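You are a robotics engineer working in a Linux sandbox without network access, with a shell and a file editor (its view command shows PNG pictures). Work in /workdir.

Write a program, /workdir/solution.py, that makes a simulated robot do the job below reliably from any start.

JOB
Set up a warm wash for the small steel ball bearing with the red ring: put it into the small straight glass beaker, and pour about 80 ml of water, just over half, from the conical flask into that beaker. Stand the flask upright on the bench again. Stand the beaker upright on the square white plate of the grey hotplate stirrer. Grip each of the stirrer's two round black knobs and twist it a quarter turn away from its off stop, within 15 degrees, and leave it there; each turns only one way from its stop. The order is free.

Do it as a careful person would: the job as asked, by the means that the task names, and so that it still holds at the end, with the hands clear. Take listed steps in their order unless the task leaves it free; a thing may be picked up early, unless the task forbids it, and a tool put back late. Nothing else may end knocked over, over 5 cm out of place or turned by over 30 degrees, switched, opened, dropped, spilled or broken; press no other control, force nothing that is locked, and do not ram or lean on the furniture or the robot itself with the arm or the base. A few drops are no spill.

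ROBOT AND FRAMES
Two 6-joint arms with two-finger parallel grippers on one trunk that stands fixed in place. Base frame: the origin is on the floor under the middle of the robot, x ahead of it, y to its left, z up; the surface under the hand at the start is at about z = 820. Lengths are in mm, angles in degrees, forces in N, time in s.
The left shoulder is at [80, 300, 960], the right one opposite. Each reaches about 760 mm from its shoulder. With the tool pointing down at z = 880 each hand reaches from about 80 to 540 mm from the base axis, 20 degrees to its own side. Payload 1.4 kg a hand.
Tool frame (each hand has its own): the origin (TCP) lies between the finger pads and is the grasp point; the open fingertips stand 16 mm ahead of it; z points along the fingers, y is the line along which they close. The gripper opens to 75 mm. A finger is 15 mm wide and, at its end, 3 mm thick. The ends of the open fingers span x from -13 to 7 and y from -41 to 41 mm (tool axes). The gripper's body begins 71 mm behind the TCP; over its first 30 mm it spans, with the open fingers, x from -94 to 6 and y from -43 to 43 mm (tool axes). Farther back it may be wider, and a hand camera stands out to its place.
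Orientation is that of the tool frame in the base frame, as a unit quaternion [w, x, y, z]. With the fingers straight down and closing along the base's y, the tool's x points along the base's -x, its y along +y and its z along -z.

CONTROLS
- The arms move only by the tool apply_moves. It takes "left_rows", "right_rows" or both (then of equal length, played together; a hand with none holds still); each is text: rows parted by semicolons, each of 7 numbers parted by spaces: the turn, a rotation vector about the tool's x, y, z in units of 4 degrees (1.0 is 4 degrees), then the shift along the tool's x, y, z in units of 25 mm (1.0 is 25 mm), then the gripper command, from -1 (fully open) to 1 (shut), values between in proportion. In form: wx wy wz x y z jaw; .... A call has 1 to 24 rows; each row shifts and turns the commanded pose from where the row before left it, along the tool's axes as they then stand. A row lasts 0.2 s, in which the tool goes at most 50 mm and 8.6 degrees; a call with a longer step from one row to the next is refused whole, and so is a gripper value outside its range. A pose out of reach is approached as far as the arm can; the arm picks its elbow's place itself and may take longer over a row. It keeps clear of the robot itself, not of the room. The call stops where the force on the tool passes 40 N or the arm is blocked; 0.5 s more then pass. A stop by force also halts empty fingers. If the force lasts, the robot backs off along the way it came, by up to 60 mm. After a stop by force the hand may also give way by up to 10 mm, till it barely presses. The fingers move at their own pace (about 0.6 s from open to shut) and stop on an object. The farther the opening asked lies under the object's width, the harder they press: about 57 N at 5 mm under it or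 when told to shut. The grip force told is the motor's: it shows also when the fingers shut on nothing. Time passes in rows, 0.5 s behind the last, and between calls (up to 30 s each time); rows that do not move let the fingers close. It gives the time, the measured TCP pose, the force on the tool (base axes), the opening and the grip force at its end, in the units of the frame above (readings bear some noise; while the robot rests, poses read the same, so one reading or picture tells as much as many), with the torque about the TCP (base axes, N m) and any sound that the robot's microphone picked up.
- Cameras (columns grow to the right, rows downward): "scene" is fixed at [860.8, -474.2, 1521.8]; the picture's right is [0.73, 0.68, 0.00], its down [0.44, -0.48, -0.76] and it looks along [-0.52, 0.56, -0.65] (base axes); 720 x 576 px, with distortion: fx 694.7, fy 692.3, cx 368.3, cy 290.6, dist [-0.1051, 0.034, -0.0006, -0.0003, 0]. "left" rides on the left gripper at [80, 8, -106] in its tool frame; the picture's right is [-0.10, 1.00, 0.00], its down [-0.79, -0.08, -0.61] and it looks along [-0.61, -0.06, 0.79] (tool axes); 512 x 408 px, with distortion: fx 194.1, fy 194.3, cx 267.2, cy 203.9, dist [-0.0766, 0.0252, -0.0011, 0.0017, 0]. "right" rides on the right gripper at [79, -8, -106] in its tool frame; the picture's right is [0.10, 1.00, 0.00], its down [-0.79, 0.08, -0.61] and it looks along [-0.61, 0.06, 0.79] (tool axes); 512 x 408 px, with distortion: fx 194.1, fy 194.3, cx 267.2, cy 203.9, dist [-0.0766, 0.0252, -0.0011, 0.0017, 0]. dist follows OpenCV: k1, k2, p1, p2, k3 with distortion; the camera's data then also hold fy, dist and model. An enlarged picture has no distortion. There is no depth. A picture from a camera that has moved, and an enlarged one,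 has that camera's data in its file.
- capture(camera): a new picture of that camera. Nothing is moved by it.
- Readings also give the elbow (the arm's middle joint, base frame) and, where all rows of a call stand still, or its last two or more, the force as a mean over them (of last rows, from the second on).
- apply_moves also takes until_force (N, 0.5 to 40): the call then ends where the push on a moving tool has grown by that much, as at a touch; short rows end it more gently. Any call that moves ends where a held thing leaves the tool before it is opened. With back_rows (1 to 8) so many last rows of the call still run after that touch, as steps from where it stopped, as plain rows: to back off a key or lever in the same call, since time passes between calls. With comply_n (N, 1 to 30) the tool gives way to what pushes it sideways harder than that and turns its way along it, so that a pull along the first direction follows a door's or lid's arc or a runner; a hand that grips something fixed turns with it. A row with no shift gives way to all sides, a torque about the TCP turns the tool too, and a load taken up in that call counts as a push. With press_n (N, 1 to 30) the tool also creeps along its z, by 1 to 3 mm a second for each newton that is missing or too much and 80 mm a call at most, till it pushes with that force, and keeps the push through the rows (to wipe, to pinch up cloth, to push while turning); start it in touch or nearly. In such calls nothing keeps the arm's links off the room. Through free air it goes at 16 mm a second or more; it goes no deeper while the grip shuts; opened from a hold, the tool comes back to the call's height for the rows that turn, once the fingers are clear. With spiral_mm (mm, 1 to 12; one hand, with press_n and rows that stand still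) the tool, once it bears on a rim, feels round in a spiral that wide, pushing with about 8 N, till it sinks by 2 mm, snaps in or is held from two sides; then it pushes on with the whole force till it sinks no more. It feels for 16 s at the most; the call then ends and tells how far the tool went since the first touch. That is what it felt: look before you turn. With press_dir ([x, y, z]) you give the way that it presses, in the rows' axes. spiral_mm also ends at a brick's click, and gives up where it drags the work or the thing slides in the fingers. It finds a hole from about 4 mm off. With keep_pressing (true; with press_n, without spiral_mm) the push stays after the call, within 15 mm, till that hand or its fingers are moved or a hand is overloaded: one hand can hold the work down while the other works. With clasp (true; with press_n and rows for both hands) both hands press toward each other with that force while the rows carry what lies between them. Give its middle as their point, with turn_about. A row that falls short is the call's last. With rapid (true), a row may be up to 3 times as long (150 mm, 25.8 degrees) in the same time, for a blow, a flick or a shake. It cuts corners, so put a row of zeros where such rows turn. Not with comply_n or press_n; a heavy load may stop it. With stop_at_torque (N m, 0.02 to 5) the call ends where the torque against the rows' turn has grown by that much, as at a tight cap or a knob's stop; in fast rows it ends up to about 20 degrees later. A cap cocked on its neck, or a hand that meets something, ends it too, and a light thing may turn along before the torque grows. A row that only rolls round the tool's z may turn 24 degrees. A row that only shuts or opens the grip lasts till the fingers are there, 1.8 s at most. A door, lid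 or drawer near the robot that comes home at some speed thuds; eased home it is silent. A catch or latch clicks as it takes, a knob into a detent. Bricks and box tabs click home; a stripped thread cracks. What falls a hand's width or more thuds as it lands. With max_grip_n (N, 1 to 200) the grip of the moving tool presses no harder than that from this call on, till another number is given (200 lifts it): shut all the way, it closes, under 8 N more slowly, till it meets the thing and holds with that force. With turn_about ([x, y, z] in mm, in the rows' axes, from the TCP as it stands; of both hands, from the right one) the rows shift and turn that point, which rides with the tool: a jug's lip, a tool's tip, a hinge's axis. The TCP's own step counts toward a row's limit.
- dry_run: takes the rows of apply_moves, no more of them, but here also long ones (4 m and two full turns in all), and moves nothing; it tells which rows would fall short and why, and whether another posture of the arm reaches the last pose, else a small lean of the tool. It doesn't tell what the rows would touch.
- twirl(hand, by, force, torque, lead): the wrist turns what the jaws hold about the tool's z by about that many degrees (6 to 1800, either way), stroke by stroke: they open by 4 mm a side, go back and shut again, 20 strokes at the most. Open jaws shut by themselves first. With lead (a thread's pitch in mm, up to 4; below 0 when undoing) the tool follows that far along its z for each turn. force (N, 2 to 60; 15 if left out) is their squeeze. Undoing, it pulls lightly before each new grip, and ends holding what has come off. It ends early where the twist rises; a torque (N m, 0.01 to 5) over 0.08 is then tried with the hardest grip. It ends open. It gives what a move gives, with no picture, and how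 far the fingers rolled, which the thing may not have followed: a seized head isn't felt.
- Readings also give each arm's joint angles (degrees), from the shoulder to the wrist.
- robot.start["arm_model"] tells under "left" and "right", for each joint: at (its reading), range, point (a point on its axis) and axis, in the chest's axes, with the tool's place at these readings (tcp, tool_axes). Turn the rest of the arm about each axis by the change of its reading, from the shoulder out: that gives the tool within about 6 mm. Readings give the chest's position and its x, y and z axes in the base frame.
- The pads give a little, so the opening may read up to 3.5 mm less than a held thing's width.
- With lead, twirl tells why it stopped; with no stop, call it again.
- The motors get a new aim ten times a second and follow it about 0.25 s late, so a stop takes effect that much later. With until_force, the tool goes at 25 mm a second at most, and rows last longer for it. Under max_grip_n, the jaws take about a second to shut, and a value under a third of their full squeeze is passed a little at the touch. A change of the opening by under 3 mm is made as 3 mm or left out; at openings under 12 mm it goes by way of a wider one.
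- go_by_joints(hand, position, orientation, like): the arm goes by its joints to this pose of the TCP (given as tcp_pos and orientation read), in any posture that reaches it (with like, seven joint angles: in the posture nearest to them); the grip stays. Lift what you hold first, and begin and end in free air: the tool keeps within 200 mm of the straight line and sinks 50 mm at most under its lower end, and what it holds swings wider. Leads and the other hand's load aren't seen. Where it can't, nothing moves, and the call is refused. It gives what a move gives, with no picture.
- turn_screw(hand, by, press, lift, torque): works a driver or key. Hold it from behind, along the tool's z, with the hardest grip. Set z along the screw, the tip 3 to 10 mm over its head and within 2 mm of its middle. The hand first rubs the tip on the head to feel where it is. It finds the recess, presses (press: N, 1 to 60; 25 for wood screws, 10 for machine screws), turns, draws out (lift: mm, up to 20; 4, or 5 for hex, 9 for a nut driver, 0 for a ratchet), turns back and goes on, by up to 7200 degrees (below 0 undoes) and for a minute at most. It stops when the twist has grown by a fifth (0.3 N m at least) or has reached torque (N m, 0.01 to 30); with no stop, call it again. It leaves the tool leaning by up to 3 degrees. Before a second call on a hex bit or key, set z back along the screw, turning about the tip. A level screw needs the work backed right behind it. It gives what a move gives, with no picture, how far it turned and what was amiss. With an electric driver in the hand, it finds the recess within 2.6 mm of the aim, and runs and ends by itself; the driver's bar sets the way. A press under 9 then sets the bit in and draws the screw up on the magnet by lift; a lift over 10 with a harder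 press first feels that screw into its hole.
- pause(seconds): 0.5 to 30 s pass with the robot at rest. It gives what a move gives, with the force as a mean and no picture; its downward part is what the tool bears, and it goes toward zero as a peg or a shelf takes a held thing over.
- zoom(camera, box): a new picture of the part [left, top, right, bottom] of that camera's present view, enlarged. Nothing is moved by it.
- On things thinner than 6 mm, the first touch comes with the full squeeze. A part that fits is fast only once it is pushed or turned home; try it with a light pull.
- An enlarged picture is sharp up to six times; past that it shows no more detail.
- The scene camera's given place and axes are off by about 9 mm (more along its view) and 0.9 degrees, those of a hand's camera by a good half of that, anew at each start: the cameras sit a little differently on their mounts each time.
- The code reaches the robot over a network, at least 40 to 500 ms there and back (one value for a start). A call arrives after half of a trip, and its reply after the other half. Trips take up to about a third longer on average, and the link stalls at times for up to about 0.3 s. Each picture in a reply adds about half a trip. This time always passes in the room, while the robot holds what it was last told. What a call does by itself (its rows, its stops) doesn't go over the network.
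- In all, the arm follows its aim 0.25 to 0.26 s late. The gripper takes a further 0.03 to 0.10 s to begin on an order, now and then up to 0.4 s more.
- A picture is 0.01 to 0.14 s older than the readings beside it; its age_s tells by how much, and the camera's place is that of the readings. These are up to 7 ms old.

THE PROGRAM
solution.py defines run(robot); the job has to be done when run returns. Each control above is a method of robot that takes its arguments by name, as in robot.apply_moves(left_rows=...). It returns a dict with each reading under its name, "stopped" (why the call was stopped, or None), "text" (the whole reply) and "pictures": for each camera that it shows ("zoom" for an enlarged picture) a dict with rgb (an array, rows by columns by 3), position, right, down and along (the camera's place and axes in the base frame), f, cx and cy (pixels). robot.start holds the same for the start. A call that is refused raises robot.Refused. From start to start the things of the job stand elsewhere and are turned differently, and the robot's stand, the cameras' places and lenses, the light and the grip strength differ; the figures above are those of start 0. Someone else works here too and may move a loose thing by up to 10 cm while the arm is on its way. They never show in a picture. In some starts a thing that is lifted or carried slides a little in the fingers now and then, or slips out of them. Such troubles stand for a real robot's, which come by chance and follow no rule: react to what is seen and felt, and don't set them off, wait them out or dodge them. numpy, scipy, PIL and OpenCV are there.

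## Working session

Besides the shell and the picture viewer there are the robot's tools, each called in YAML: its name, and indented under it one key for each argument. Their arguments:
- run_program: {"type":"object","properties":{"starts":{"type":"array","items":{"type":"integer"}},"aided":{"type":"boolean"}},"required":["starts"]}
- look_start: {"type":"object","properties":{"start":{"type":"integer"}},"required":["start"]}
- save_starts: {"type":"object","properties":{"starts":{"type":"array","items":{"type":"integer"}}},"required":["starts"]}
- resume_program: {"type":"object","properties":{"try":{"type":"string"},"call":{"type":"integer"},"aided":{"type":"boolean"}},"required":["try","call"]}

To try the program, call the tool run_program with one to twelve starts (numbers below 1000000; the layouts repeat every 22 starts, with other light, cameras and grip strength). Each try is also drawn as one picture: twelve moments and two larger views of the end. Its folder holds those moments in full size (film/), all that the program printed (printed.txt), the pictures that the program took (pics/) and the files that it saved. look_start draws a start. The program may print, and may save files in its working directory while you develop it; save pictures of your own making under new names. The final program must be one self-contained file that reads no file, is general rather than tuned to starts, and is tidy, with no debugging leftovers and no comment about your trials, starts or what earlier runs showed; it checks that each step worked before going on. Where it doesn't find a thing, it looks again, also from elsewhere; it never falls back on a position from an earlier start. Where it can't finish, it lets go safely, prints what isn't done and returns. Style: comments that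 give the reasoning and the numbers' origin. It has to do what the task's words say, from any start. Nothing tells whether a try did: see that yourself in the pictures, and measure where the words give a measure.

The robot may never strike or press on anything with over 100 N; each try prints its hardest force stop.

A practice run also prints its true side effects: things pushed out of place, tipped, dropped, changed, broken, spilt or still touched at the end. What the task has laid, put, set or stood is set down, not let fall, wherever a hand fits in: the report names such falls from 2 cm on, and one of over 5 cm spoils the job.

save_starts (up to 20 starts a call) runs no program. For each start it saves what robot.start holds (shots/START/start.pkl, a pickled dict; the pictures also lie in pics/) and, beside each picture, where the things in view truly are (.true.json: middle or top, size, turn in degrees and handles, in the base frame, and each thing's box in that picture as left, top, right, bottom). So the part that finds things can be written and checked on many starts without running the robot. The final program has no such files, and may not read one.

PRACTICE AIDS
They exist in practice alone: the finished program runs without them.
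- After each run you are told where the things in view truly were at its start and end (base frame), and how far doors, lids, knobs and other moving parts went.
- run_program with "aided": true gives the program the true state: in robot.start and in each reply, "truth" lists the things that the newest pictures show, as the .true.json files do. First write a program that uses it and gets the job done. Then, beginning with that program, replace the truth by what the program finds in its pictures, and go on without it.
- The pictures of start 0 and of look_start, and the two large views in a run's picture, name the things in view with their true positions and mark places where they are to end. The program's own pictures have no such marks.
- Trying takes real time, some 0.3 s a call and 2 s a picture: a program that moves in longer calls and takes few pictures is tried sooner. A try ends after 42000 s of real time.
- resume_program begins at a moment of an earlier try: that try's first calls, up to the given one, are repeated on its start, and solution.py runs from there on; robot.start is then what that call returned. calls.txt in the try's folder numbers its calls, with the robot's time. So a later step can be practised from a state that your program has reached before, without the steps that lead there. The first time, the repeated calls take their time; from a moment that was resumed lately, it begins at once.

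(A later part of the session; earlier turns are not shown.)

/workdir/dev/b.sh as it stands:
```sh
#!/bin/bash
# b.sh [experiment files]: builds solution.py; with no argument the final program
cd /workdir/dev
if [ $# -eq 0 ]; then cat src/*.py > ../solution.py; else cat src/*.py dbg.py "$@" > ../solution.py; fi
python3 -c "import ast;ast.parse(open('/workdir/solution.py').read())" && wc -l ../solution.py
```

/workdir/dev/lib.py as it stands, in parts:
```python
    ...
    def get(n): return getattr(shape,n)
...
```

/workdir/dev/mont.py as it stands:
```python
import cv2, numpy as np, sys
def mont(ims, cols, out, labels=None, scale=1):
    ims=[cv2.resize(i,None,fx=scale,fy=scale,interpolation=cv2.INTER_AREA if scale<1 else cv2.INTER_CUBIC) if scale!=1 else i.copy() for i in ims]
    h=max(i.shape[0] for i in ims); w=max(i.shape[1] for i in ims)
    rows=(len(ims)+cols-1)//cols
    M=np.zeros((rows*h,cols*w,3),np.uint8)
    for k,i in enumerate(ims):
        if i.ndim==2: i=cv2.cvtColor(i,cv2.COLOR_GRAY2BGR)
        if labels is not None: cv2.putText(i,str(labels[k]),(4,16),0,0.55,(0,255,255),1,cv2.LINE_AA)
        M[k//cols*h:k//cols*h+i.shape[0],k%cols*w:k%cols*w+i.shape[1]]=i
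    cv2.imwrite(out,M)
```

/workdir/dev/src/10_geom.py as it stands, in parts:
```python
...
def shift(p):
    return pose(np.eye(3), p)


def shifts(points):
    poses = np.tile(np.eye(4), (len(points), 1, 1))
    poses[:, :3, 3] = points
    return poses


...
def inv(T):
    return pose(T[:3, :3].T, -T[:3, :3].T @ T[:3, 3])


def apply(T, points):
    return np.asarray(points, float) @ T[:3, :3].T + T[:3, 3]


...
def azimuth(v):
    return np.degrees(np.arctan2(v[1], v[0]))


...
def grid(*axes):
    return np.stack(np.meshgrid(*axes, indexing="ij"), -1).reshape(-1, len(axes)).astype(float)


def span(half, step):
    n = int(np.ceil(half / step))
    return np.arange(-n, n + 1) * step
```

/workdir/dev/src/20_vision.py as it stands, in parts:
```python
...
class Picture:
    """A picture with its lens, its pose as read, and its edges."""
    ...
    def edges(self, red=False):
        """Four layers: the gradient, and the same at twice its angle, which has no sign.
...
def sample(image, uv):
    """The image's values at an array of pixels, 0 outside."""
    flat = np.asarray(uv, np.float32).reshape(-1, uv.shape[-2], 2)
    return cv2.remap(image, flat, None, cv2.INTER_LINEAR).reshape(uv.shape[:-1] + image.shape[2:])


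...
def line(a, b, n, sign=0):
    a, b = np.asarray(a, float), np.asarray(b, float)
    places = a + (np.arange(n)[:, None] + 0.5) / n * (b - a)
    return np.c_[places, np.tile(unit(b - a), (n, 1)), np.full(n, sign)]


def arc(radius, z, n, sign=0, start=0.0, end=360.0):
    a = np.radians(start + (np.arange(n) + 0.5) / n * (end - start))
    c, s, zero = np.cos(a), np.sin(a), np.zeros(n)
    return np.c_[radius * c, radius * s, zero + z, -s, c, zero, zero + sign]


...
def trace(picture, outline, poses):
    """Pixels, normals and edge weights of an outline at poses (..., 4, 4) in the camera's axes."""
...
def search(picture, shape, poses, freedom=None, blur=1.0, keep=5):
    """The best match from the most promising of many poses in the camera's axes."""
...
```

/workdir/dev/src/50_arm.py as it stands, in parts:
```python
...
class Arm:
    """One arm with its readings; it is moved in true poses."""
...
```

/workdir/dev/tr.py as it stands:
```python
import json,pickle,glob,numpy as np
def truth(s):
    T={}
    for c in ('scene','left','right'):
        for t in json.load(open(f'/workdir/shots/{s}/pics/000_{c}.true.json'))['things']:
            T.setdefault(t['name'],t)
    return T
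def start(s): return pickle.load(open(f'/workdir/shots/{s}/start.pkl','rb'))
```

run_program:
  starts: [9,8]
  aided: true

```text
start 9: the program ran to its end; ended at 196 s after 141 calls; force stops 0; side effects: none; picture: runs/009_start9/film.png
truly, at the start (base frame, mm): bearing middle [442.0, 85.0, 826.0], turned -41.0 degrees; water beaker middle [482.0, 172.0, 867.0], turned 75.0 degrees; conical flask middle [477.0, -216.0, 892.0], turned -98.0 degrees; plate top [711.0, -15.0, 920.0], turned -90.0 degrees; stirrer plate heat dial middle [554.0, 30.0, 870.0], turned to 270.0 degrees (shut 270.0, open 0.0); stirrer plate stir dial middle [554.0, -60.0, 870.0], turned to 0.0 degrees (shut 0.0, open 180.0); measuring jug middle [535.0, 430.0, 892.0], turned 180.0 degrees; sponge middle [445.0, -650.0, 836.0]; stirring rod middle [415.0, 680.0, 823.0], turned -90.0 degrees; stirrer plate middle [695.0, -15.0, 870.0], turned -90.0 degrees; blue wipe middle [548.0, 698.0, 821.0], its own corners [[646.0, 823.0, 821.0], [430.0, 798.0, 821.0], [454.0, 579.0, 821.0], [670.0, 605.0, 821.0]], 100% lying open; ultrasonic bath middle [827.0, 350.0, 910.0], turned -90.0 degrees; bath lid middle [827.0, 350.0, 1016.0], turned -90.0 degrees
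truly, at the end (base frame, mm): bearing middle [481.0, 195.0, 830.0], turned -30.0 degrees; water beaker middle [483.0, 185.0, 867.0], turned 74.0 degrees; conical flask middle [434.0, -225.0, 892.0], turned -68.0 degrees; wet bench top top [625.0, -100.0, 820.0], turned -90.0 degrees; plate top [711.0, -15.0, 920.0], turned -90.0 degrees; stirrer plate heat dial middle [554.0, 30.0, 870.0], turned to 270.0 degrees (shut 270.0, open 0.0); stirrer plate stir dial middle [554.0, -60.0, 870.0], turned to 0.0 degrees (shut 0.0, open 180.0); measuring jug middle [535.0, 430.0, 892.0], turned 180.0 degrees; ultrasonic bath timer knob middle [731.0, 316.0, 852.0], turned to 0.0 degrees (shut 0.0, open 270.0); stirrer plate middle [695.0, -15.0, 870.0], turned -90.0 degrees; sponge middle [445.0, -650.0, 836.0]; stirring rod middle [415.0, 680.0, 823.0], turned -90.0 degrees
truly, parts that move: stirrer plate heat dial turns from 270 (shut) to 0 (open) degrees: 270 at the start, 269.3 to 270 on the way, 270 at the end; stirrer plate stir dial turns from 0 (shut) to 180 (open) degrees: 0 at the start, 0 to 0 on the way, 0 at the end; ultrasonic bath power button slides from 0 (shut) to 2 (open) mm: -0 at the start, -0 to -0 on the way, -0 at the end; ultrasonic bath timer knob turns from 0 (shut) to 270 (open) degrees: 0 at the start, 0 to 0 on the way, 0 at the end

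start 8: the program ran to its end; ended at 257 s after 155 calls; force stops 0; side effects: spilled 64 ml or g; water beaker is still touched; something was spilt; picture: runs/009_start8/film.png
truly, at the start (base frame, mm): bearing middle [437.0, 36.0, 826.0], turned -93.0 degrees; water beaker middle [435.0, 140.0, 867.0], turned -50.0 degrees; conical flask middle [470.0, -372.0, 892.0], turned -177.0 degrees; wet bench top top [625.0, -150.0, 820.0], turned -90.0 degrees; plate top [711.0, -65.0, 920.0], turned -90.0 degrees; stirrer plate heat dial middle [554.0, -20.0, 870.0], turned to 270.0 degrees (shut 270.0, open 0.0); stirrer plate stir dial middle [554.0, -110.0, 870.0], turned to 0.0 degrees (shut 0.0, open 180.0); measuring jug middle [535.0, 380.0, 892.0], turned 180.0 degrees; ultrasonic bath timer knob middle [731.0, 266.0, 852.0], turned to 0.0 degrees (shut 0.0, open 270.0); stirring rod middle [415.0, 630.0, 823.0], turned -90.0 degrees; ultrasonic bath power button middle [737.0, 205.0, 846.0], slid to -0.0 (shut 0.0, open 2.0); blue wipe middle [548.0, 648.0, 821.0], its own corners [[646.0, 773.0, 821.0], [430.0, 748.0, 821.0], [454.0, 529.0, 821.0], [670.0, 555.0, 821.0]], 100% lying open; sponge middle [445.0, -700.0, 836.0]; ultrasonic bath middle [827.0, 300.0, 910.0], turned -90.0 degrees; bath lid middle [827.0, 300.0, 1016.0], turned -90.0 degrees
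truly, at the end (base frame, mm): bearing middle [366.0, 220.0, 896.0], turned -135.0 degrees; water beaker middle [357.0, 227.0, 933.0], turned -78.0 degrees; conical flask middle [470.0, -381.0, 892.0], turned -170.0 degrees; wet bench top top [625.0, -150.0, 820.0], turned -90.0 degrees; plate top [711.0, -65.0, 920.0], turned -90.0 degrees; stirrer plate heat dial middle [554.0, -20.0, 870.0], turned to 270.0 degrees (shut 270.0, open 0.0); stirrer plate stir dial middle [554.0, -110.0, 870.0], turned to 0.0 degrees (shut 0.0, open 180.0); measuring jug middle [535.0, 380.0, 892.0], turned 180.0 degrees; ultrasonic bath timer knob middle [731.0, 266.0, 852.0], turned to 0.0 degrees (shut 0.0, open 270.0); ultrasonic bath power button middle [737.0, 205.0, 846.0], slid to -0.0 (shut 0.0, open 2.0); stirring rod middle [415.0, 630.0, 823.0], turned -90.0 degrees
truly, parts that move: stirrer plate heat dial turns from 270 (shut) to 0 (open) degrees: 270 at the start, 270 to 270 on the way, 270 at the end; stirrer plate stir dial turns from 0 (shut) to 180 (open) degrees: 0 at the start, 0 to 0 on the way, 0 at the end; ultrasonic bath timer knob turns from 0 (shut) to 270 (open) degrees: 0 at the start, 0 to 0 on the way, 0 at the end; ultrasonic bath power button slides from 0 (shut) to 2 (open) mm: -0 at the start, -0 to -0 on the way, -0 at the end
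```

```bash
cd /workdir && for s in 9 8; do tail -n +19 runs/009_start$s/dbg.txt | cut -c1-260; done
```

```text
[35 51s]  sight bearing [441.5  85.  819.8] [('l', 0.98, 1.0, [1.6, -1.0, 0.0])]
[35 51s]  look bearing [443.1  84.  819.8] err [ 1.1 -1.  -0.2]
[41 57s] at [ 0.1 -0.1  0.1  0.6 -0.5 -0.2] [1.5 0.6 2. ]
[41 57s] at [ 0.1 -0.1  0.1  0.6 -0.5 -0.2] [1.5 0.6 2. ]
[44 58s] width 40.3 {'centre': [441.0, 84.0, 826.0], 'tilt': 0}
[45 60s] width 40.3 {'centre': [440.0, 84.0, 938.0], 'tilt': 1} [-0.  -1.2 12. ]
[49 64s]  sight beaker [481.4 174.5 819.8] [('l', 0.82, 0.96, [0.2, 0.5, -0.1])]
[49 64s]  look beaker [481.6 175.1 819.8] err [-0.4  3.1 -0.2]
[51 68s] 105 err [-2.2 -0.5 -1.9] [-2.9  1.  -2.7] {'centre': [481.0, 174.0, 923.0], 'tilt': 1} {'centre': [482.0, 172.0, 867.0], 'tilt': 0} 40.3
[52 70s] 85 err [-0.2  1.   0.7] [ 0.5 -0.3  1.3] {'centre': [482.0, 173.0, 907.0], 'tilt': 0} {'centre': [482.0, 172.0, 867.0], 'tilt': 0} 40.3
[53 70s] {'centre': [482.0, 173.0, 907.0], 'tilt': 0}
[54 71s] 46.1 {'centre': [480.0, 185.0, 830.0], 'tilt': 0} {'centre': [481.0, 174.0, 867.0], 'tilt': 0}
[59 80s]  sight flask [ 479.6 -215.4  819.8] [('s', 0.79, 0.97, [0.9, 2.0, 2.3]), ('r', 0.66, 0.97, [-2.1, -0.3, 0.7])]
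[59 80s]  look flask [ 478.5 -215.4  819.8] err [ 1.5  0.6 -0.2]
[63 85s] 35.7 {'centre': [477.0, -215.0, 893.0], 'tilt': 0} [ 1.7 -0.5  0.5]
[65 88s] [-0.3  4.4  0.  24.1  0.4 -4.2] [ 3.7 -0.1 -5.5]
[68 91s] {'centre': [472.0, -217.0, 921.0], 'tilt': 2} [ 474.4 -216.3  922.2] [3.  0.3 0. ]
[81 114s] 55 54.7 [-2.  -0.5 -7.4] [542.3 118.2 916.4] {'centre': [512.0, 102.0, 915.0], 'tilt': 59} {'centre': [482.0, 181.0, 867.0], 'tilt': 0} [-5.  -0.3 -3.6]
[85 119s] 60 58.9 [-1.2  1.  -8.3] [540.3 121.8 917.2] {'centre': [511.0, 104.0, 916.0], 'tilt': 62} {'centre': [482.0, 182.0, 867.0], 'tilt': 0} [-3.7 -5.  -0.6]
[89 124s] 64 62.7 [-3.1 -0.3 -9.5] [539.6 119.9 920.8] {'centre': [511.0, 102.0, 918.0], 'tilt': 66} {'centre': [482.0, 182.0, 867.0], 'tilt': 0} [ 1.9  2.3 -2.5]
[93 129s] 68 66.8 [ -3.8   0.8 -11. ] [540.  120.6 924.4] {'centre': [511.0, 103.0, 922.0], 'tilt': 69} {'centre': [483.0, 183.0, 867.0], 'tilt': 0} [-2.7 -3.   0.8]
[97 133s] 70 69.1 [-2.1 -0.8 -9.6] [541.9 118.4 928.7] {'centre': [512.0, 101.0, 925.0], 'tilt': 71} {'centre': [483.0, 183.0, 867.0], 'tilt': 0} [-2.8 -2.7 -1.2]
[101 138s] 72 71.0 [ -2.2   0.2 -11.6] [541.9 119.3 929.2] {'centre': [512.0, 102.0, 926.0], 'tilt': 73} {'centre': [483.0, 183.0, 867.0], 'tilt': 0} [-3.4 -4.2 -0.6]
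[105 142s] 74 73.5 [-1.   0.2 -5.8] [543.4 119.1 938. ] {'centre': [513.0, 102.0, 933.0], 'tilt': 75} {'centre': [483.0, 183.0, 867.0], 'tilt': 0} [-1.5 -3.9 -3.9]
[109 147s] 76 75.6 [-1.   0.9 -8.5] [543.7 119.9 937.9] {'centre': [514.0, 102.0, 934.0], 'tilt': 77} {'centre': [483.0, 183.0, 867.0], 'tilt': 0} [-0.9 -0.8 -1.2]
[113 151s] 78 77.3 [-0.5 -0.9 -7.3] [544.2 118.2 941.5] {'centre': [514.0, 101.0, 936.0], 'tilt': 78} {'centre': [483.0, 183.0, 867.0], 'tilt': 0} [ 1.6  2.1 -4.1]
[117 156s] 80 79.3 [ -1.6  -0.7 -13.2] [542.8 118.2 938.2] {'centre': [514.0, 99.0, 934.0], 'tilt': 80} {'centre': [483.0, 183.0, 867.0], 'tilt': 0} [-1.8 -1.3 -0.8]
[121 160s] 82 81.3 [-0.7 -1.7 -9.3] [543.5 117.3 944.6] {'centre': [515.0, 98.0, 939.0], 'tilt': 82} {'centre': [483.0, 183.0, 867.0], 'tilt': 0} [-2.1 -1.7 -2.1]
[125 165s] 84 83.4 [-0.  -0.7 -4.3] [544.3 118.7 952.3] {'centre': [515.0, 99.0, 946.0], 'tilt': 83} {'centre': [483.0, 183.0, 867.0], 'tilt': 0} [-4.1 -6.  -0.5]
[129 169s] 86 85.5 [ -0.3   0.7 -11.7] [543.8 120.4 947.5] {'centre': [516.0, 100.0, 942.0], 'tilt': 85} {'centre': [483.0, 183.0, 867.0], 'tilt': 0} [-2.2 -4.  -0.4]
[133 174s] 88 87.5 [-0.3  0.1 -7.7] [543.4 120.1 954.2] {'centre': [515.0, 101.0, 947.0], 'tilt': 87} {'centre': [483.0, 183.0, 867.0], 'tilt': 0} [-1.  -1.1 -2.4]
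[138 191s] {'centre': [444.0, -219.0, 901.0], 'tilt': 30}
[141 196s] cpu 15 miss [ 5.9 15.  24.4]
[35 60s]  sight bearing [437.   34.9 820.2] [('l', 0.97, 0.84, [-1.8, -1.6, 1.7])]
[35 60s]  look bearing [435.9  32.8 820.3] err [-1.1 -3.2  0.3]
[41 67s] at [ 0.1 -0.2 -0.1  0.7  0.1  0.1] [ 1.  -0.5  2.7]
[41 67s] at [ 0.1 -0.2 -0.1  0.7  0.1  0.1] [ 1.  -0.5  2.7]
[44 69s] width 13.6 {'centre': [436.0, 37.0, 826.0], 'tilt': 1}
[45 71s] width 13.6 {'centre': [445.0, 34.0, 928.0], 'tilt': 2} [ -9.5 -12.1  18.4]
[50 77s]  sight beaker [436.6 137.  820.3] [('l', 0.78, 0.92, [-0.0, -0.0, -0.7])]
[50 77s]  look beaker [436.2 137.1 820.3] err [ 1.2 -2.9  0.3]
[52 81s] 105 err [-3.5  1.  -6.7] [-7.4  2.5 -3.4] {'centre': [428.0, 132.0, 919.0], 'tilt': 3} {'centre': [435.0, 140.0, 867.0], 'tilt': 0} 13.3
[54 84s] 80 err [-3.7  1.6 -7.9] [ 0.5 -0.1 -3.3] {'centre': [428.0, 132.0, 893.0], 'tilt': 2} {'centre': [434.0, 140.0, 867.0], 'tilt': 0} 13.3
[56 87s] 70 err [ 5.  -2.8 -0.7] [-3.7  2.7 -1.8] {'centre': [437.0, 128.0, 891.0], 'tilt': 4} {'centre': [434.0, 138.0, 867.0], 'tilt': 0} 13.3
[58 90s] 60 err [-1.7  0.8 -7.9] [-6.9  2.1 -1.1] {'centre': [431.0, 132.0, 873.0], 'tilt': 3} {'centre': [434.0, 143.0, 868.0], 'tilt': 1} 13.3
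[60 92s] 55 err [-0.6 -0.2 -1.2] [-5.6  2.4 -2. ] {'centre': [432.0, 132.0, 875.0], 'tilt': 2} {'centre': [435.0, 142.0, 868.0], 'tilt': 0} 13.3
[62 95s] 50 err [1.4 0.2 1.2] [-3.2  1.9  1. ] {'centre': [434.0, 132.0, 873.0], 'tilt': 4} {'centre': [437.0, 143.0, 868.0], 'tilt': 2} 13.3
[64 98s] 45 err [5.4 0.3 5.6] [-1.   0.2 11.5] {'centre': [438.0, 130.0, 872.0], 'tilt': 4} {'centre': [441.0, 142.0, 868.0], 'tilt': 2} 13.3
[66 99s] {'centre': [437.0, 130.0, 873.0], 'tilt': 4}
[67 105s] 14.0 {'centre': [436.0, 131.0, 873.0], 'tilt': 4} {'centre': [439.0, 142.0, 869.0], 'tilt': 2}
[72 115s]  sight flask [ 470.8 -369.2  820.3] [('s', 0.19, 1.0, [8.4, 6.0, -0.5]), ('r', 0.64, 1.0, [0.8, -4.0, -0.6])]
[72 115s]  look flask [ 470.9 -373.2  820.3] err [ 0.9 -1.2  0.3]
[77 124s] 35.3 {'centre': [470.0, -371.0, 893.0], 'tilt': 0} [ 2.5  0.1 -0.6]
[79 127s] [ 0.   4.6  0.1 25.8  0.1 -4.4] [ 1.1  0.6 -7. ]
[82 131s] {'centre': [467.0, -371.0, 926.0], 'tilt': 1} [ 468.4 -372.3  926.7] [ 1.5  0.  -6.2]
[95 158s] 55 54.3 [-2.7 -0.3 -6.2] [497.1  81.7 917.9] {'centre': [493.0, 81.0, 914.0], 'tilt': 55} {'centre': [354.0, 226.0, 935.0], 'tilt': 31} [ 3.6  2.8 -3.9]
[99 164s] 60 58.7 [ -4.   -2.3 -22. ] [492.6  81.2 903.8] {'centre': [489.0, 81.0, 900.0], 'tilt': 59} {'centre': [354.0, 226.0, 935.0], 'tilt': 30} [ 0.4 -1.1 -0.9]
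[103 170s] 64 63.1 [ -2.1  -2.5 -13.6] [495.9  80.4 917.5] {'centre': [492.0, 80.0, 914.0], 'tilt': 64} {'centre': [354.0, 226.0, 935.0], 'tilt': 30} [-0.4 -2.1 -1.7]
[107 176s] 68 67.1 [ -1.8  -0.2 -19.5] [496.9  81.9 916.8] {'centre': [493.0, 82.0, 913.0], 'tilt': 68} {'centre': [354.0, 226.0, 935.0], 'tilt': 30} [-3.1 -2.7 -0.1]
[111 181s] 70 69.3 [ -2.8  -2.6 -18.8] [496.4  79.2 920.2] {'centre': [492.0, 80.0, 916.0], 'tilt': 70} {'centre': [355.0, 226.0, 935.0], 'tilt': 31} [ 2.4  2.2 -2.6]
[115 187s] 72 71.5 [ -2.2  -2.2 -13.8] [497.2  79.5 927.8] {'centre': [493.0, 80.0, 923.0], 'tilt': 72} {'centre': [355.0, 227.0, 935.0], 'tilt': 31} [ 1.3  1.1 -4.7]
[119 192s] 74 73.6 [-1.2 -1.9 -9. ] [498.7  79.9 935.4] {'centre': [495.0, 80.0, 931.0], 'tilt': 74} {'centre': [355.0, 227.0, 934.0], 'tilt': 31} [-1.4 -2.2 -3.1]
[123 198s] 76 75.2 [ -0.6  -0.5 -16.4] [499.2  81.2 930.3] {'centre': [495.0, 82.0, 926.0], 'tilt': 76} {'centre': [356.0, 227.0, 934.0], 'tilt': 31} [-2.1 -3.7 -1.8]
[127 204s] 78 77.4 [ -2.3  -0.9 -13.8] [497.6  80.9 935.6] {'centre': [493.0, 81.0, 931.0], 'tilt': 78} {'centre': [356.0, 227.0, 934.0], 'tilt': 31} [ 1.4  1.9 -4. ]
[131 209s] 80 79.5 [ -1.5  -1.4 -10. ] [498.4  80.5 942.1] {'centre': [494.0, 82.0, 937.0], 'tilt': 80} {'centre': [356.0, 227.0, 934.0], 'tilt': 31} [ 0.8  1.1 -3.2]
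[135 214s] 82 81.6 [ -1.7  -1.1 -17.1] [498.1  80.9 937.6] {'centre': [494.0, 81.0, 933.0], 'tilt': 82} {'centre': [356.0, 227.0, 934.0], 'tilt': 31} [-1.4 -3.  -0.1]
[139 220s] 84 83.3 [ -0.4  -1.  -10.7] [499.1  81.3 946.4] {'centre': [495.0, 82.0, 941.0], 'tilt': 84} {'centre': [356.0, 227.0, 934.0], 'tilt': 31} [ 0.3 -1.  -3.7]
[143 226s] 86 85.5 [ -0.7   0.6 -10.7] [498.8  83.3 949.1] {'centre': [495.0, 84.0, 945.0], 'tilt': 86} {'centre': [356.0, 227.0, 934.0], 'tilt': 31} [-2.4 -3.8  0.2]
[147 231s] 88 87.5 [ 0.1 -0.5 -5.1] [499.1  82.3 957.3] {'centre': [495.0, 83.0, 953.0], 'tilt': 88} {'centre': [356.0, 227.0, 933.0], 'tilt': 31} [-0.3 -2.3  0.9]
[152 251s] {'centre': [473.0, -370.0, 895.0], 'tilt': 4}
[155 256s] cpu 15 miss [ 8.1 20.3 27.1]
```

```bash
cd /workdir/dev && cat >> lib.py <<'E'
def load(run):
    f=sorted(glob.glob(f'/workdir/runs/{run}/log.pkl'))[-1]; return pickle.load(open(f,'rb'))
def data(log,n):
    p=list(log[n][2]['pictures'].values())[0]; return dict(p,rgb=cv2.imdecode(p['rgb'],1))
def img(log,n,w=None):
    im=data(log,n)['rgb'][...,::-1]
    if log[n][1]['camera']!='scene': im=im[::-1,::-1]
    im=np.ascontiguousarray(im)
    return cv2.resize(im,(w,int(w*im.shape[0]/im.shape[1])),interpolation=cv2.INTER_AREA) if w else im
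E
cat > show.py <<'E'
from lib import *
log=load(sys.argv[1])[0]; w=int(sys.argv[2]); ns=[int(x) for x in sys.argv[3:]]
ns=[max(k for k in range(n+1) if log[k][2]['pictures']) for n in ns]
mont([img(log,n,w) for n in ns],1280//w,'out/a.png',ns)
E
python3 show.py 009_start9 420 80 112 120 124 128 132 81 129 133
```

```text
(no output)
```

View /workdir/dev/out/a.png

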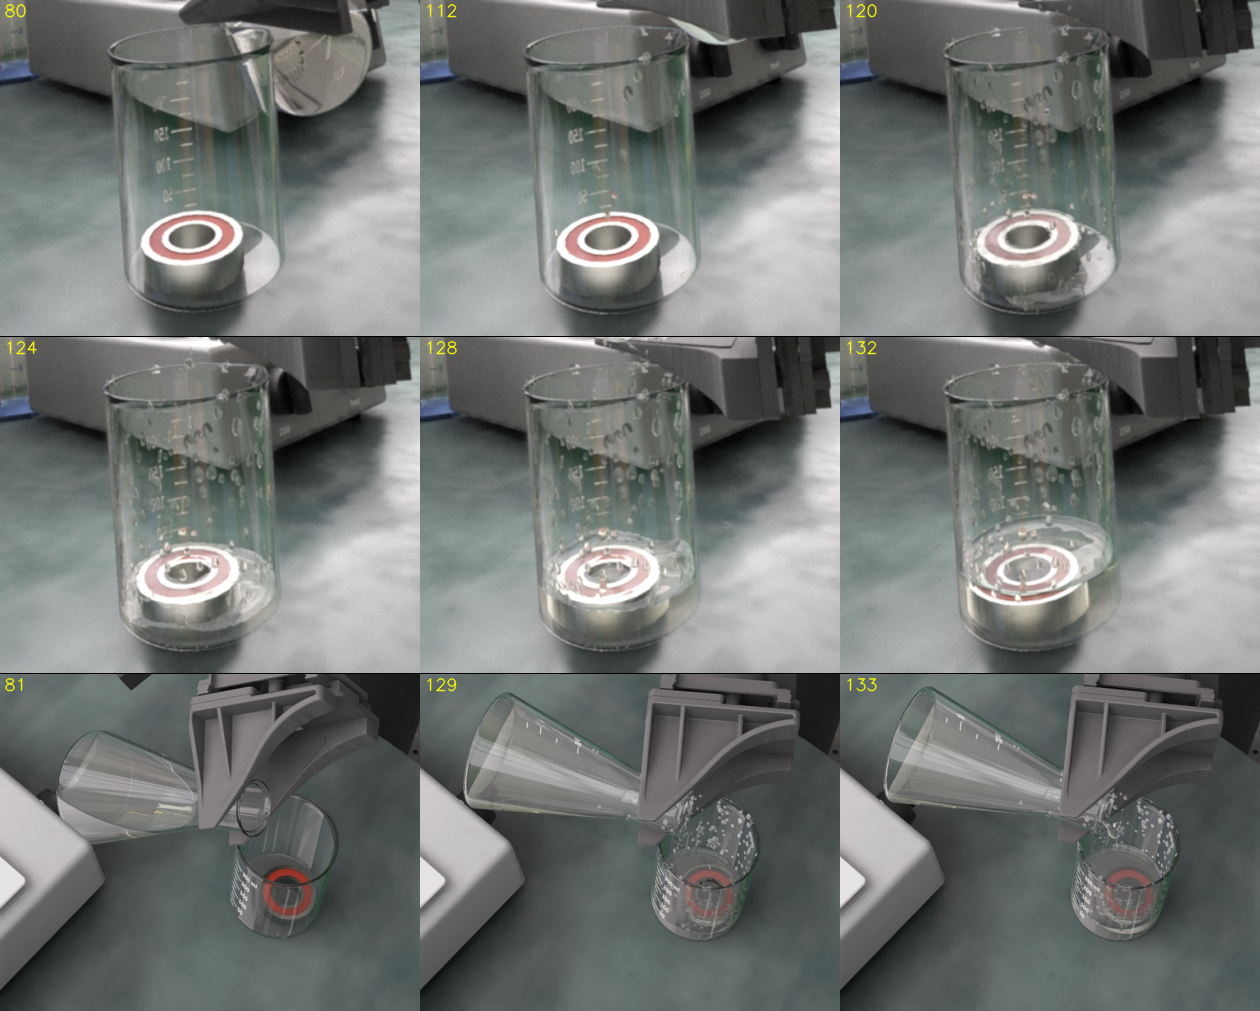

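```bash
cd /workdir/dev && python3 -c "import matplotlib; print(matplotlib.__version__)"; cat > t13.py <<'E'
from lib import *
D=Arm.MOTORS
run,side,a,b=sys.argv[1:5]
log,M,_=load(run)
keys=set()
for l in log: keys|=set(l[2].keys())
if len(sys.argv)>5: print(keys)
mv=[m for m in M if m[0]==side]
for i in range(int(a),min(int(b),len(mv))):
    m=mv[i]; lag=D@(m[1][-1]-m[2]); da=D@(m[1][-1]-m[1][0]); dq=D@(m[2]-mv[i-1][2])
    print(f'{i:2d} n{len(m[1])-1:2d}',' | '.join(f'{da[j]:6.2f} {dq[j]:6.2f} lag{lag[j]:5.2f}' for j in (0,1,2,3)))
E
python3 t13.py 009_start8 left 3 30 1; python3 t13.py 009_start8 right 3 32
```

```text
{'3.77 times; it has an f, cx and cy of its own', 'truth', '2.03 times; it has an f, cx and cy of its own', "left joints allow a turn about the tool's z of", 'arm_model', '5.78 times; it has an f, cx and cy of its own', 'left_joint angles', '5.94 times; it has an f, cx and cy of its own', 'right_orientation', 'right_finger_force', '4.66 times; it has an f, cx and cy of its own', '4.24 times; it has an f, cx and cy of its own', 'right_mean force', '3.47 times; it has an f, cx and cy of its own', '5.49 times; it has an f, cx and cy of its own', 'chest axes', 'right_wrist_force', 'text', '4.04 times; it has an f, cx and cy of its own', '1.63 times; it has an f, cx and cy of its own', '4.82 times; it has an f, cx and cy of its own', 'right_joint angles', '3.96 times; it has an f, cx and cy of its own', '2.04 times; it has an f, cx and cy of its own', 'left_tcp_pos', 'chest position', '2.98 times; it has an f, cx and cy of its own', 'stopped', '4.33 times; it has an f, cx and cy of its own', '2.54 times; it has an f, cx and cy of its own', 'left_wrist_force', 'right_width', '5.76 times; it has an f, cx and cy of its own', '4.88 times; it has an f, cx and cy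 of its own', 'left_mean force', 't', '4.20 times; it has an f, cx and cy of its own', 'left hand out of reach, approached as far as the arm can', 'left_finger_force', '4.08 times; it has an f, cx and cy of its own', '5.46 times; it has an f, cx and cy of its own', 'right_torque', 'left_width', 'taken', '1.41 times; it has an f, cx and cy of its own', 'left_elbow', 'right_elbow', "right joints allow a turn about the tool's z of", 'right_tcp_pos', 'left_torque', '2.73 times; it has an f, cx and cy of its own', '5.52 times; it has an f, cx and cy of its own', '2.48 times; it has an f, cx and cy of its own', '5.98 times; it has an f, cx and cy of its own', '1.52 times; it has an f, cx and cy of its own', '1.80 times; it has an f, cx and cy of its own', 'left_orientation', '3.93 times; it has an f, cx and cy of its own', '1.55 times; it has an f, cx and cy of its own', 'pictures', '2.67 times; it has an f, cx and cy of its own'}
 3 n14  41.13  41.11 lag-0.18 |  59.67  58.88 lag 0.22 | -53.98 -53.75 lag 0.08 |  -9.18  -8.90 lag-0.75
 4 n19 -39.51 -39.56 lag-0.13 | -81.21 -80.34 lag-0.64 |  60.59  61.16 lag-0.49 | -13.61 -14.77 lag 0.41
 5 n 1  -0.27  -0.29 lag-0.11 |  -0.26  -0.19 lag-0.71 |  -0.95  -1.11 lag-0.33 |   1.17   1.13 lag 0.45
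 6 n 1   0.38   0.12 lag 0.15 |  -0.01  -0.25 lag-0.46 |   0.76   0.38 lag 0.05 |   0.08   0.12 lag 0.41
 7 n 1  -0.12   0.00 lag 0.03 |   1.41   0.18 lag 0.76 |  -0.60  -0.53 lag-0.02 |  -0.25   0.40 lag-0.24
 8 n 5  -0.08  -0.03 lag-0.02 |  -2.05  -0.18 lag-1.11 |  -2.04  -2.55 lag 0.49 |   2.69   2.83 lag-0.38
 9 n 1   0.00   0.01 lag-0.03 |   0.00  -0.22 lag-0.89 |   0.00   0.45 lag 0.05 |   0.00  -0.42 lag 0.04
10 n 8  -0.00  -0.11 lag 0.08 |  -4.09  -1.83 lag-3.15 |  35.84  27.65 lag 8.24 | -31.55 -26.04 lag-5.47
11 n 7  10.57  10.58 lag 0.07 |  27.07  23.80 lag 0.12 | -45.09 -39.97 lag 3.12 |  26.85  23.88 lag-2.50
12 n 2  -0.37  -0.07 lag-0.22 |  -1.40  -0.11 lag-1.17 |   2.04   0.62 lag 4.54 |  -1.78  -1.06 lag-3.22
13 n 2  -0.06   0.04 lag-0.32 |  -0.44  -0.15 lag-1.46 |   0.62   0.79 lag 4.37 |  -0.87  -0.89 lag-3.20
14 n 2  -0.09  -0.18 lag-0.23 |  -0.28  -0.51 lag-1.23 |   0.18   0.45 lag 4.10 |  -0.38  -0.63 lag-2.94
15 n 5   0.37   0.21 lag-0.06 |   2.01   0.76 lag 0.02 |  -7.45  -5.90 lag 2.55 |   7.60   6.53 lag-1.87
16 n 2  -0.22  -0.18 lag-0.10 |  -1.26  -0.13 lag-1.10 |   1.91   0.75 lag 3.71 |  -1.54  -0.74 lag-2.68
17 n 6   0.23   0.21 lag-0.08 |  -0.93  -1.13 lag-0.89 |  -6.73  -5.79 lag 2.77 |   6.96   6.58 lag-2.30
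18 n 3  -0.23  -0.10 lag-0.21 |   1.57   0.44 lag 0.23 |   2.01   0.83 lag 3.95 |  -1.74  -0.90 lag-3.14
19 n 3  -0.03  -0.01 lag-0.24 |  -1.60  -0.55 lag-0.83 |  -0.59   0.02 lag 3.34 |   3.85   2.74 lag-2.03
20 n 2  -0.03  -0.11 lag-0.15 |  -0.12  -0.21 lag-0.74 |   0.04   0.30 lag 3.08 |  -1.61  -0.65 lag-2.99
21 n 4   0.30   0.34 lag-0.19 |  -0.37  -0.16 lag-0.96 |  -4.81  -3.96 lag 2.24 |   3.69   3.72 lag-3.02
22 n 2  -0.26  -0.29 lag-0.16 |  -0.21  -0.15 lag-1.02 |   1.81   0.58 lag 3.46 |  -1.91  -1.25 lag-3.68
23 n 2   0.16   0.19 lag-0.20 |  -0.31  -0.68 lag-0.64 |   0.46   1.18 lag 2.74 |  -0.04  -0.96 lag-2.77
24 n 1  -0.16  -0.19 lag-0.17 |   1.70   0.08 lag 0.97 |   0.00   0.20 lag 2.55 |   0.24  -0.25 lag-2.28
25 n 2   0.14   0.18 lag-0.20 |  -0.07   1.23 lag-0.33 |  -3.78  -2.71 lag 1.48 |   3.76   3.41 lag-1.93
26 n 2  -0.14  -0.14 lag-0.21 |  -1.61  -0.44 lag-1.50 |   1.45   0.69 lag 2.24 |  -1.57  -0.72 lag-2.78
27 n 3  -0.00  -0.04 lag-0.17 |  -0.96  -0.50 lag-1.95 |   0.25   0.84 lag 1.65 |  -0.23  -0.81 lag-2.21
28 n 2   0.16   0.16 lag-0.18 |  -0.47   0.14 lag-2.56 |  -2.42  -0.51 lag-0.26 |   2.82   1.38 lag-0.78
29 n 2  -0.00   0.13 lag-0.30 |   3.70   0.28 lag 0.86 |   1.76  -0.24 lag 1.73 |  -1.49   0.15 lag-2.41
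 3 n13 -30.15 -30.66 lag 0.34 |  58.20  57.86 lag 0.07 | -56.59 -55.98 lag-0.53 |   2.12   2.05 lag 0.09
 4 n13  -0.83  -0.76 lag 0.27 | -26.12 -25.58 lag-0.46 | -34.54 -35.56 lag 0.49 |  92.40  92.80 lag-0.31
 5 n 7  -0.76  -0.37 lag-0.13 | -10.98 -10.62 lag-0.83 |  10.24  10.09 lag 0.64 |   1.14   0.26 lag 0.57
 6 n 1   0.25   0.17 lag-0.05 |  -0.12  -0.51 lag-0.44 |   0.29   0.36 lag 0.57 |   0.56   0.73 lag 0.40
 7 n 1  -0.26  -0.24 lag-0.07 |   1.52   0.47 lag 0.61 |  -0.48  -0.05 lag 0.14 |  -0.73  -0.43 lag 0.10
 8 n 1   0.00   0.08 lag-0.15 |   0.00  -0.04 lag 0.65 |   0.00   0.00 lag 0.14 |   0.00   0.04 lag 0.06
 9 n 7   0.20   0.05 lag 0.00 |   7.40   6.76 lag 1.28 |   5.00   3.58 lag 1.56 | -12.24 -14.73 lag 2.55
10 n 5   0.01   0.10 lag-0.09 |   0.53   0.72 lag 1.09 |   1.02   1.14 lag 1.44 |   1.85   0.69 lag 3.71
11 n 2  -0.17  -0.12 lag-0.14 |  -1.80  -0.97 lag 0.25 |   0.10   0.04 lag 1.51 |   0.86   0.78 lag 3.79
12 n 2   0.12   0.10 lag-0.12 |   1.27   0.49 lag 1.03 |   0.07  -0.06 lag 1.63 |   0.18   0.40 lag 3.57
13 n33  47.90  47.71 lag 0.07 | -35.59 -34.78 lag 0.22 |  38.10  38.41 lag 1.32 |  -8.58  -7.02 lag 2.01
14 n 5  -0.34  -0.16 lag-0.11 |   1.40   0.01 lag 1.61 |   0.86   0.73 lag 1.45 |   1.64  -0.02 lag 3.67
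15 n 3   0.12   0.11 lag-0.10 |   0.78   0.41 lag 1.99 |   0.23   0.10 lag 1.58 |   0.85   1.28 lag 3.24
16 n 2  -0.14  -0.10 lag-0.15 |   0.40   0.35 lag 2.03 |   0.15   0.37 lag 1.36 |   0.49   0.01 lag 3.72
17 n23  15.82  15.45 lag 0.22 |  -8.17  -6.49 lag 0.35 | -10.15  -9.15 lag 0.36 |  18.01  18.71 lag 3.02
18 n 5   0.02   0.02 lag 0.22 |   1.40   0.03 lag 1.72 |   0.66   0.04 lag 0.98 |   1.67   1.25 lag 3.44
19 n 3  -0.00   0.09 lag 0.12 |   0.86   0.59 lag 1.98 |   0.55   0.09 lag 1.43 |   0.56   0.59 lag 3.42
20 n 2  -0.33  -0.21 lag-0.00 |   0.34   0.34 lag 1.99 |   0.43   0.84 lag 1.02 |   0.28   0.02 lag 3.68
21 n 3   0.26   0.20 lag 0.06 |   0.07   0.11 lag 1.95 |  -1.64  -0.67 lag 0.06 |  -0.06   0.02 lag 3.60
22 n 9   1.33   1.24 lag 0.16 |  -4.05  -2.44 lag 0.34 |   0.20  -0.52 lag 0.78 |   1.77   1.78 lag 3.59
23 n 9   0.41   0.30 lag 0.26 |   0.72   0.02 lag 1.03 |   0.42   0.02 lag 1.17 |   1.76   1.84 lag 3.51
24 n 9   0.43   0.56 lag 0.14 |  -2.10  -1.67 lag 0.61 |   0.26   0.47 lag 0.96 |   1.84   1.58 lag 3.77
25 n 7   0.09   0.11 lag 0.12 |   0.99   0.09 lag 1.51 |  -1.37  -0.82 lag 0.41 |   1.13   1.26 lag 3.64
26 n 7   0.18   0.18 lag 0.11 |   0.36   0.00 lag 1.87 |   0.53   0.06 lag 0.89 |   1.05   1.03 lag 3.66
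27 n 7   0.15   0.05 lag 0.21 |  -0.30  -0.09 lag 1.65 |   0.39   0.05 lag 1.23 |   1.00   1.27 lag 3.39
28 n 6   0.20   0.18 lag 0.22 |  -2.63  -1.38 lag 0.40 |   0.29   0.42 lag 1.11 |   1.08   0.71 lag 3.76
29 n 7   0.15   0.29 lag 0.08 |   0.92   0.12 lag 1.20 |  -1.09  -0.49 lag 0.50 |   0.91   1.08 lag 3.59
30 n 7  -0.03   0.01 lag 0.05 |   0.06   0.01 lag 1.25 |   0.33  -0.08 lag 0.91 |   1.04   0.94 lag 3.70
31 n 6   0.22   0.19 lag 0.07 |  -2.33  -1.42 lag 0.34 |   0.36   0.02 lag 1.24 |   1.00   1.49 lag 3.21Traceback (most recent call last):
  File "<string>", line 1, in <module>
    import matplotlib; print(matplotlib.__version__)
    ^^^^^^^^^^^^^^^^^
ModuleNotFoundError: No module named 'matplotlib'
```

```bash
cd /workdir/dev
python3 - <<'E'
from lib import *
log=load('009_start8')[0]
for l in log:
    for k,v in l[2].items():
        if 'out of reach' in k: print(k,v)
print({l[2].get('taken') for l in log[:8]})
log=load('009_start9')[0]; l8=load('009_start8')[0]
mont([img(log,n,420) for n in (25,26,27,59)]+[img(l8,n,420) for n in (25,27)],3,'out/a.png')
E
```

```text
left hand out of reach, approached as far as the arm can row 8 (row 8: joint 4 at its end (1 is at the shoulder); short by 8.0 mm and 0.0 degrees)
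{None, ''}
```

View /workdir/dev/out/a.png

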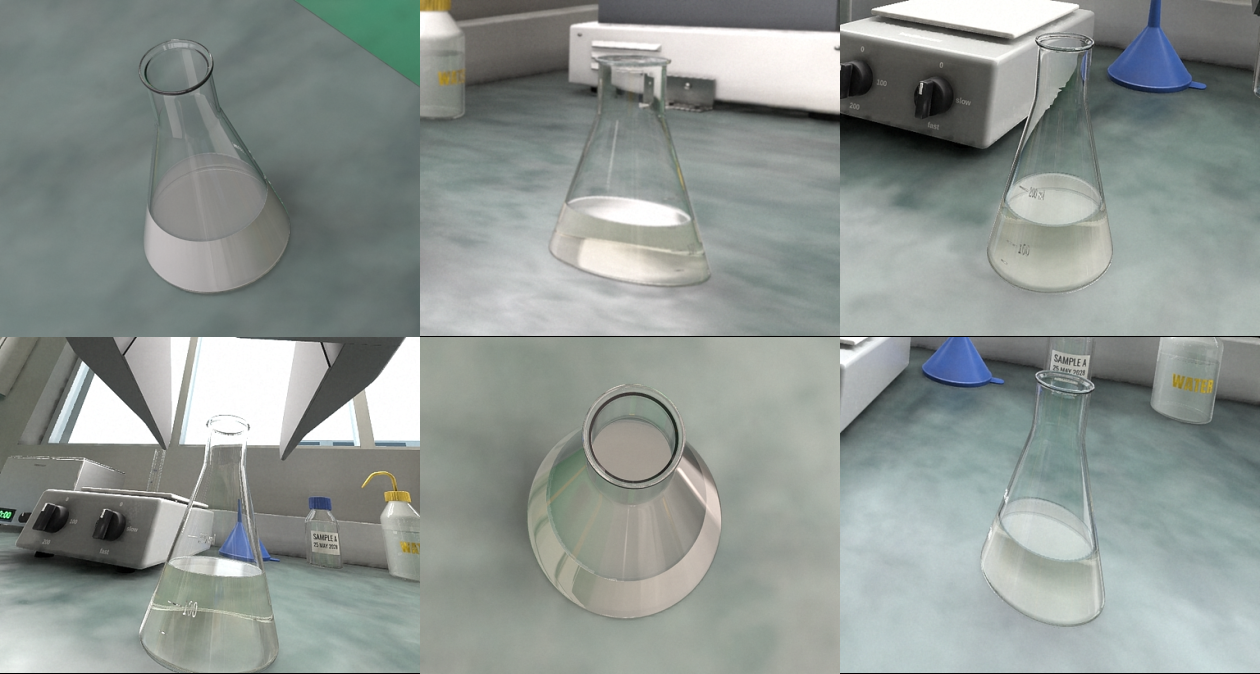

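```bash
cd /workdir/dev && cat >> lib.py <<'E'
def plot(xs,ys,w=420,h=200,lo=-.2,hi=1):
    im=np.full((h,w,3),40,np.uint8); X=lambda x:(np.asarray(x)-xs[0])/(xs[-1]-xs[0])*(w-1)
    for x in range(0,int(xs[-1])+1,10 if xs[-1]<100 else 45): cv2.line(im,(int(X(x)),0),(int(X(x)),h),(90,90,90)); cv2.putText(im,str(x),(int(X(x)),h-3),0,.35,(200,200,200))
    for y,c in zip(ys,[(80,80,255),(80,255,80),(255,160,80),(255,255,255)]):
        cv2.polylines(im,[np.c_[X(xs),(hi-np.asarray(y))/(hi-lo)*h].astype(np.int32)],False,c,1,cv2.LINE_AA)
    return im
def logpic(log,n,shape,spot,doubt=50,scale=None):
    d=data(log,n); p=Picture(d); depth=apply(inv(p.pose),spot+[0,0,shape.height/2])[2]; p=Picture(d,shrink=shape.scale*depth/d['f'])
    m=search(p,shape,shifts(grid(span(doubt,1.5),span(doubt,1.5),[0]))@inv(p.pose)@shift(spot),[5,5,.1,20,20,20],1.5,6)
    return m,Picture(d,shrink=(scale or shape.scale)*depth/d['f'])
E
cat > t14.py <<'E'
from lib import *
log=load('009_start9')[0]; l8=load('009_start8')[0]
ims=[]
F=np.array([477,-216,820.]); K=np.array([483,183,820.])
for L,n,sh,sp in [(log,25,Flask,F),(log,26,Flask,F),(log,27,Flask,F),(l8,27,Flask,np.array([470,-372,820.])),(log,112,Beaker,K),(log,128,Beaker,K),(log,132,Beaker,K),(log,133,Beaker,K)]:
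    m,p=logpic(L,n,sh,sp,scale=2.0); zs=np.arange(6,70,.25); front=azimuth(inv(m.T)[:3,3]); ys=[]
    r=lambda z: np.interp(z,[8,106],[40.6,15.5])-.5 if sh is Flask else 33.3
    for a,b in ((-70,70),(110,250)):
        y=[]
        for z in zs:
            uv,_,w=trace(p,arc(r(z),z,40,0,front+a,front+b),m.T); y.append(np.minimum((sample(p.edges(),uv)*w).sum(1),.8).mean())
        ys.append(np.array(y))
    z=zs[np.argmax(ys[0]+ys[1])]; print(n,round(m.score,2),[zs[np.argmax(y)] for y in ys],z)
    k=320/p.size[0]; im=cv2.resize(p.rgb[...,::-1],(320,256),interpolation=cv2.INTER_CUBIC)
    for u in trace(p,arc(r(z),z,16),m.T)[0]: cv2.circle(im,tuple(((u+.5)*k-.5).astype(int).tolist()),1,(0,0,255),-1)
    if L[n][1]['camera']!='scene': im=im[::-1,::-1]
    ims.append(np.vstack([im,plot(zs,ys,320,150)]))
mont(ims,4,'out/a.png')
E
python3 t14.py
```

```text
25 0.79 [np.float64(38.0), np.float64(15.5)] 38.0
26 0.73 [np.float64(38.5), np.float64(37.75)] 38.25
27 0.75 [np.float64(39.0), np.float64(33.25)] 39.0
27 0.76 [np.float64(37.5), np.float64(28.75)] 28.75
112 0.63 [np.float64(17.5), np.float64(12.25)] 17.25
128 0.6 [np.float64(18.5), np.float64(66.75)] 6.75
132 0.57 [np.float64(23.25), np.float64(6.25)] 63.5
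133 0.47 [np.float64(22.75), np.float64(21.25)] 22.0
```

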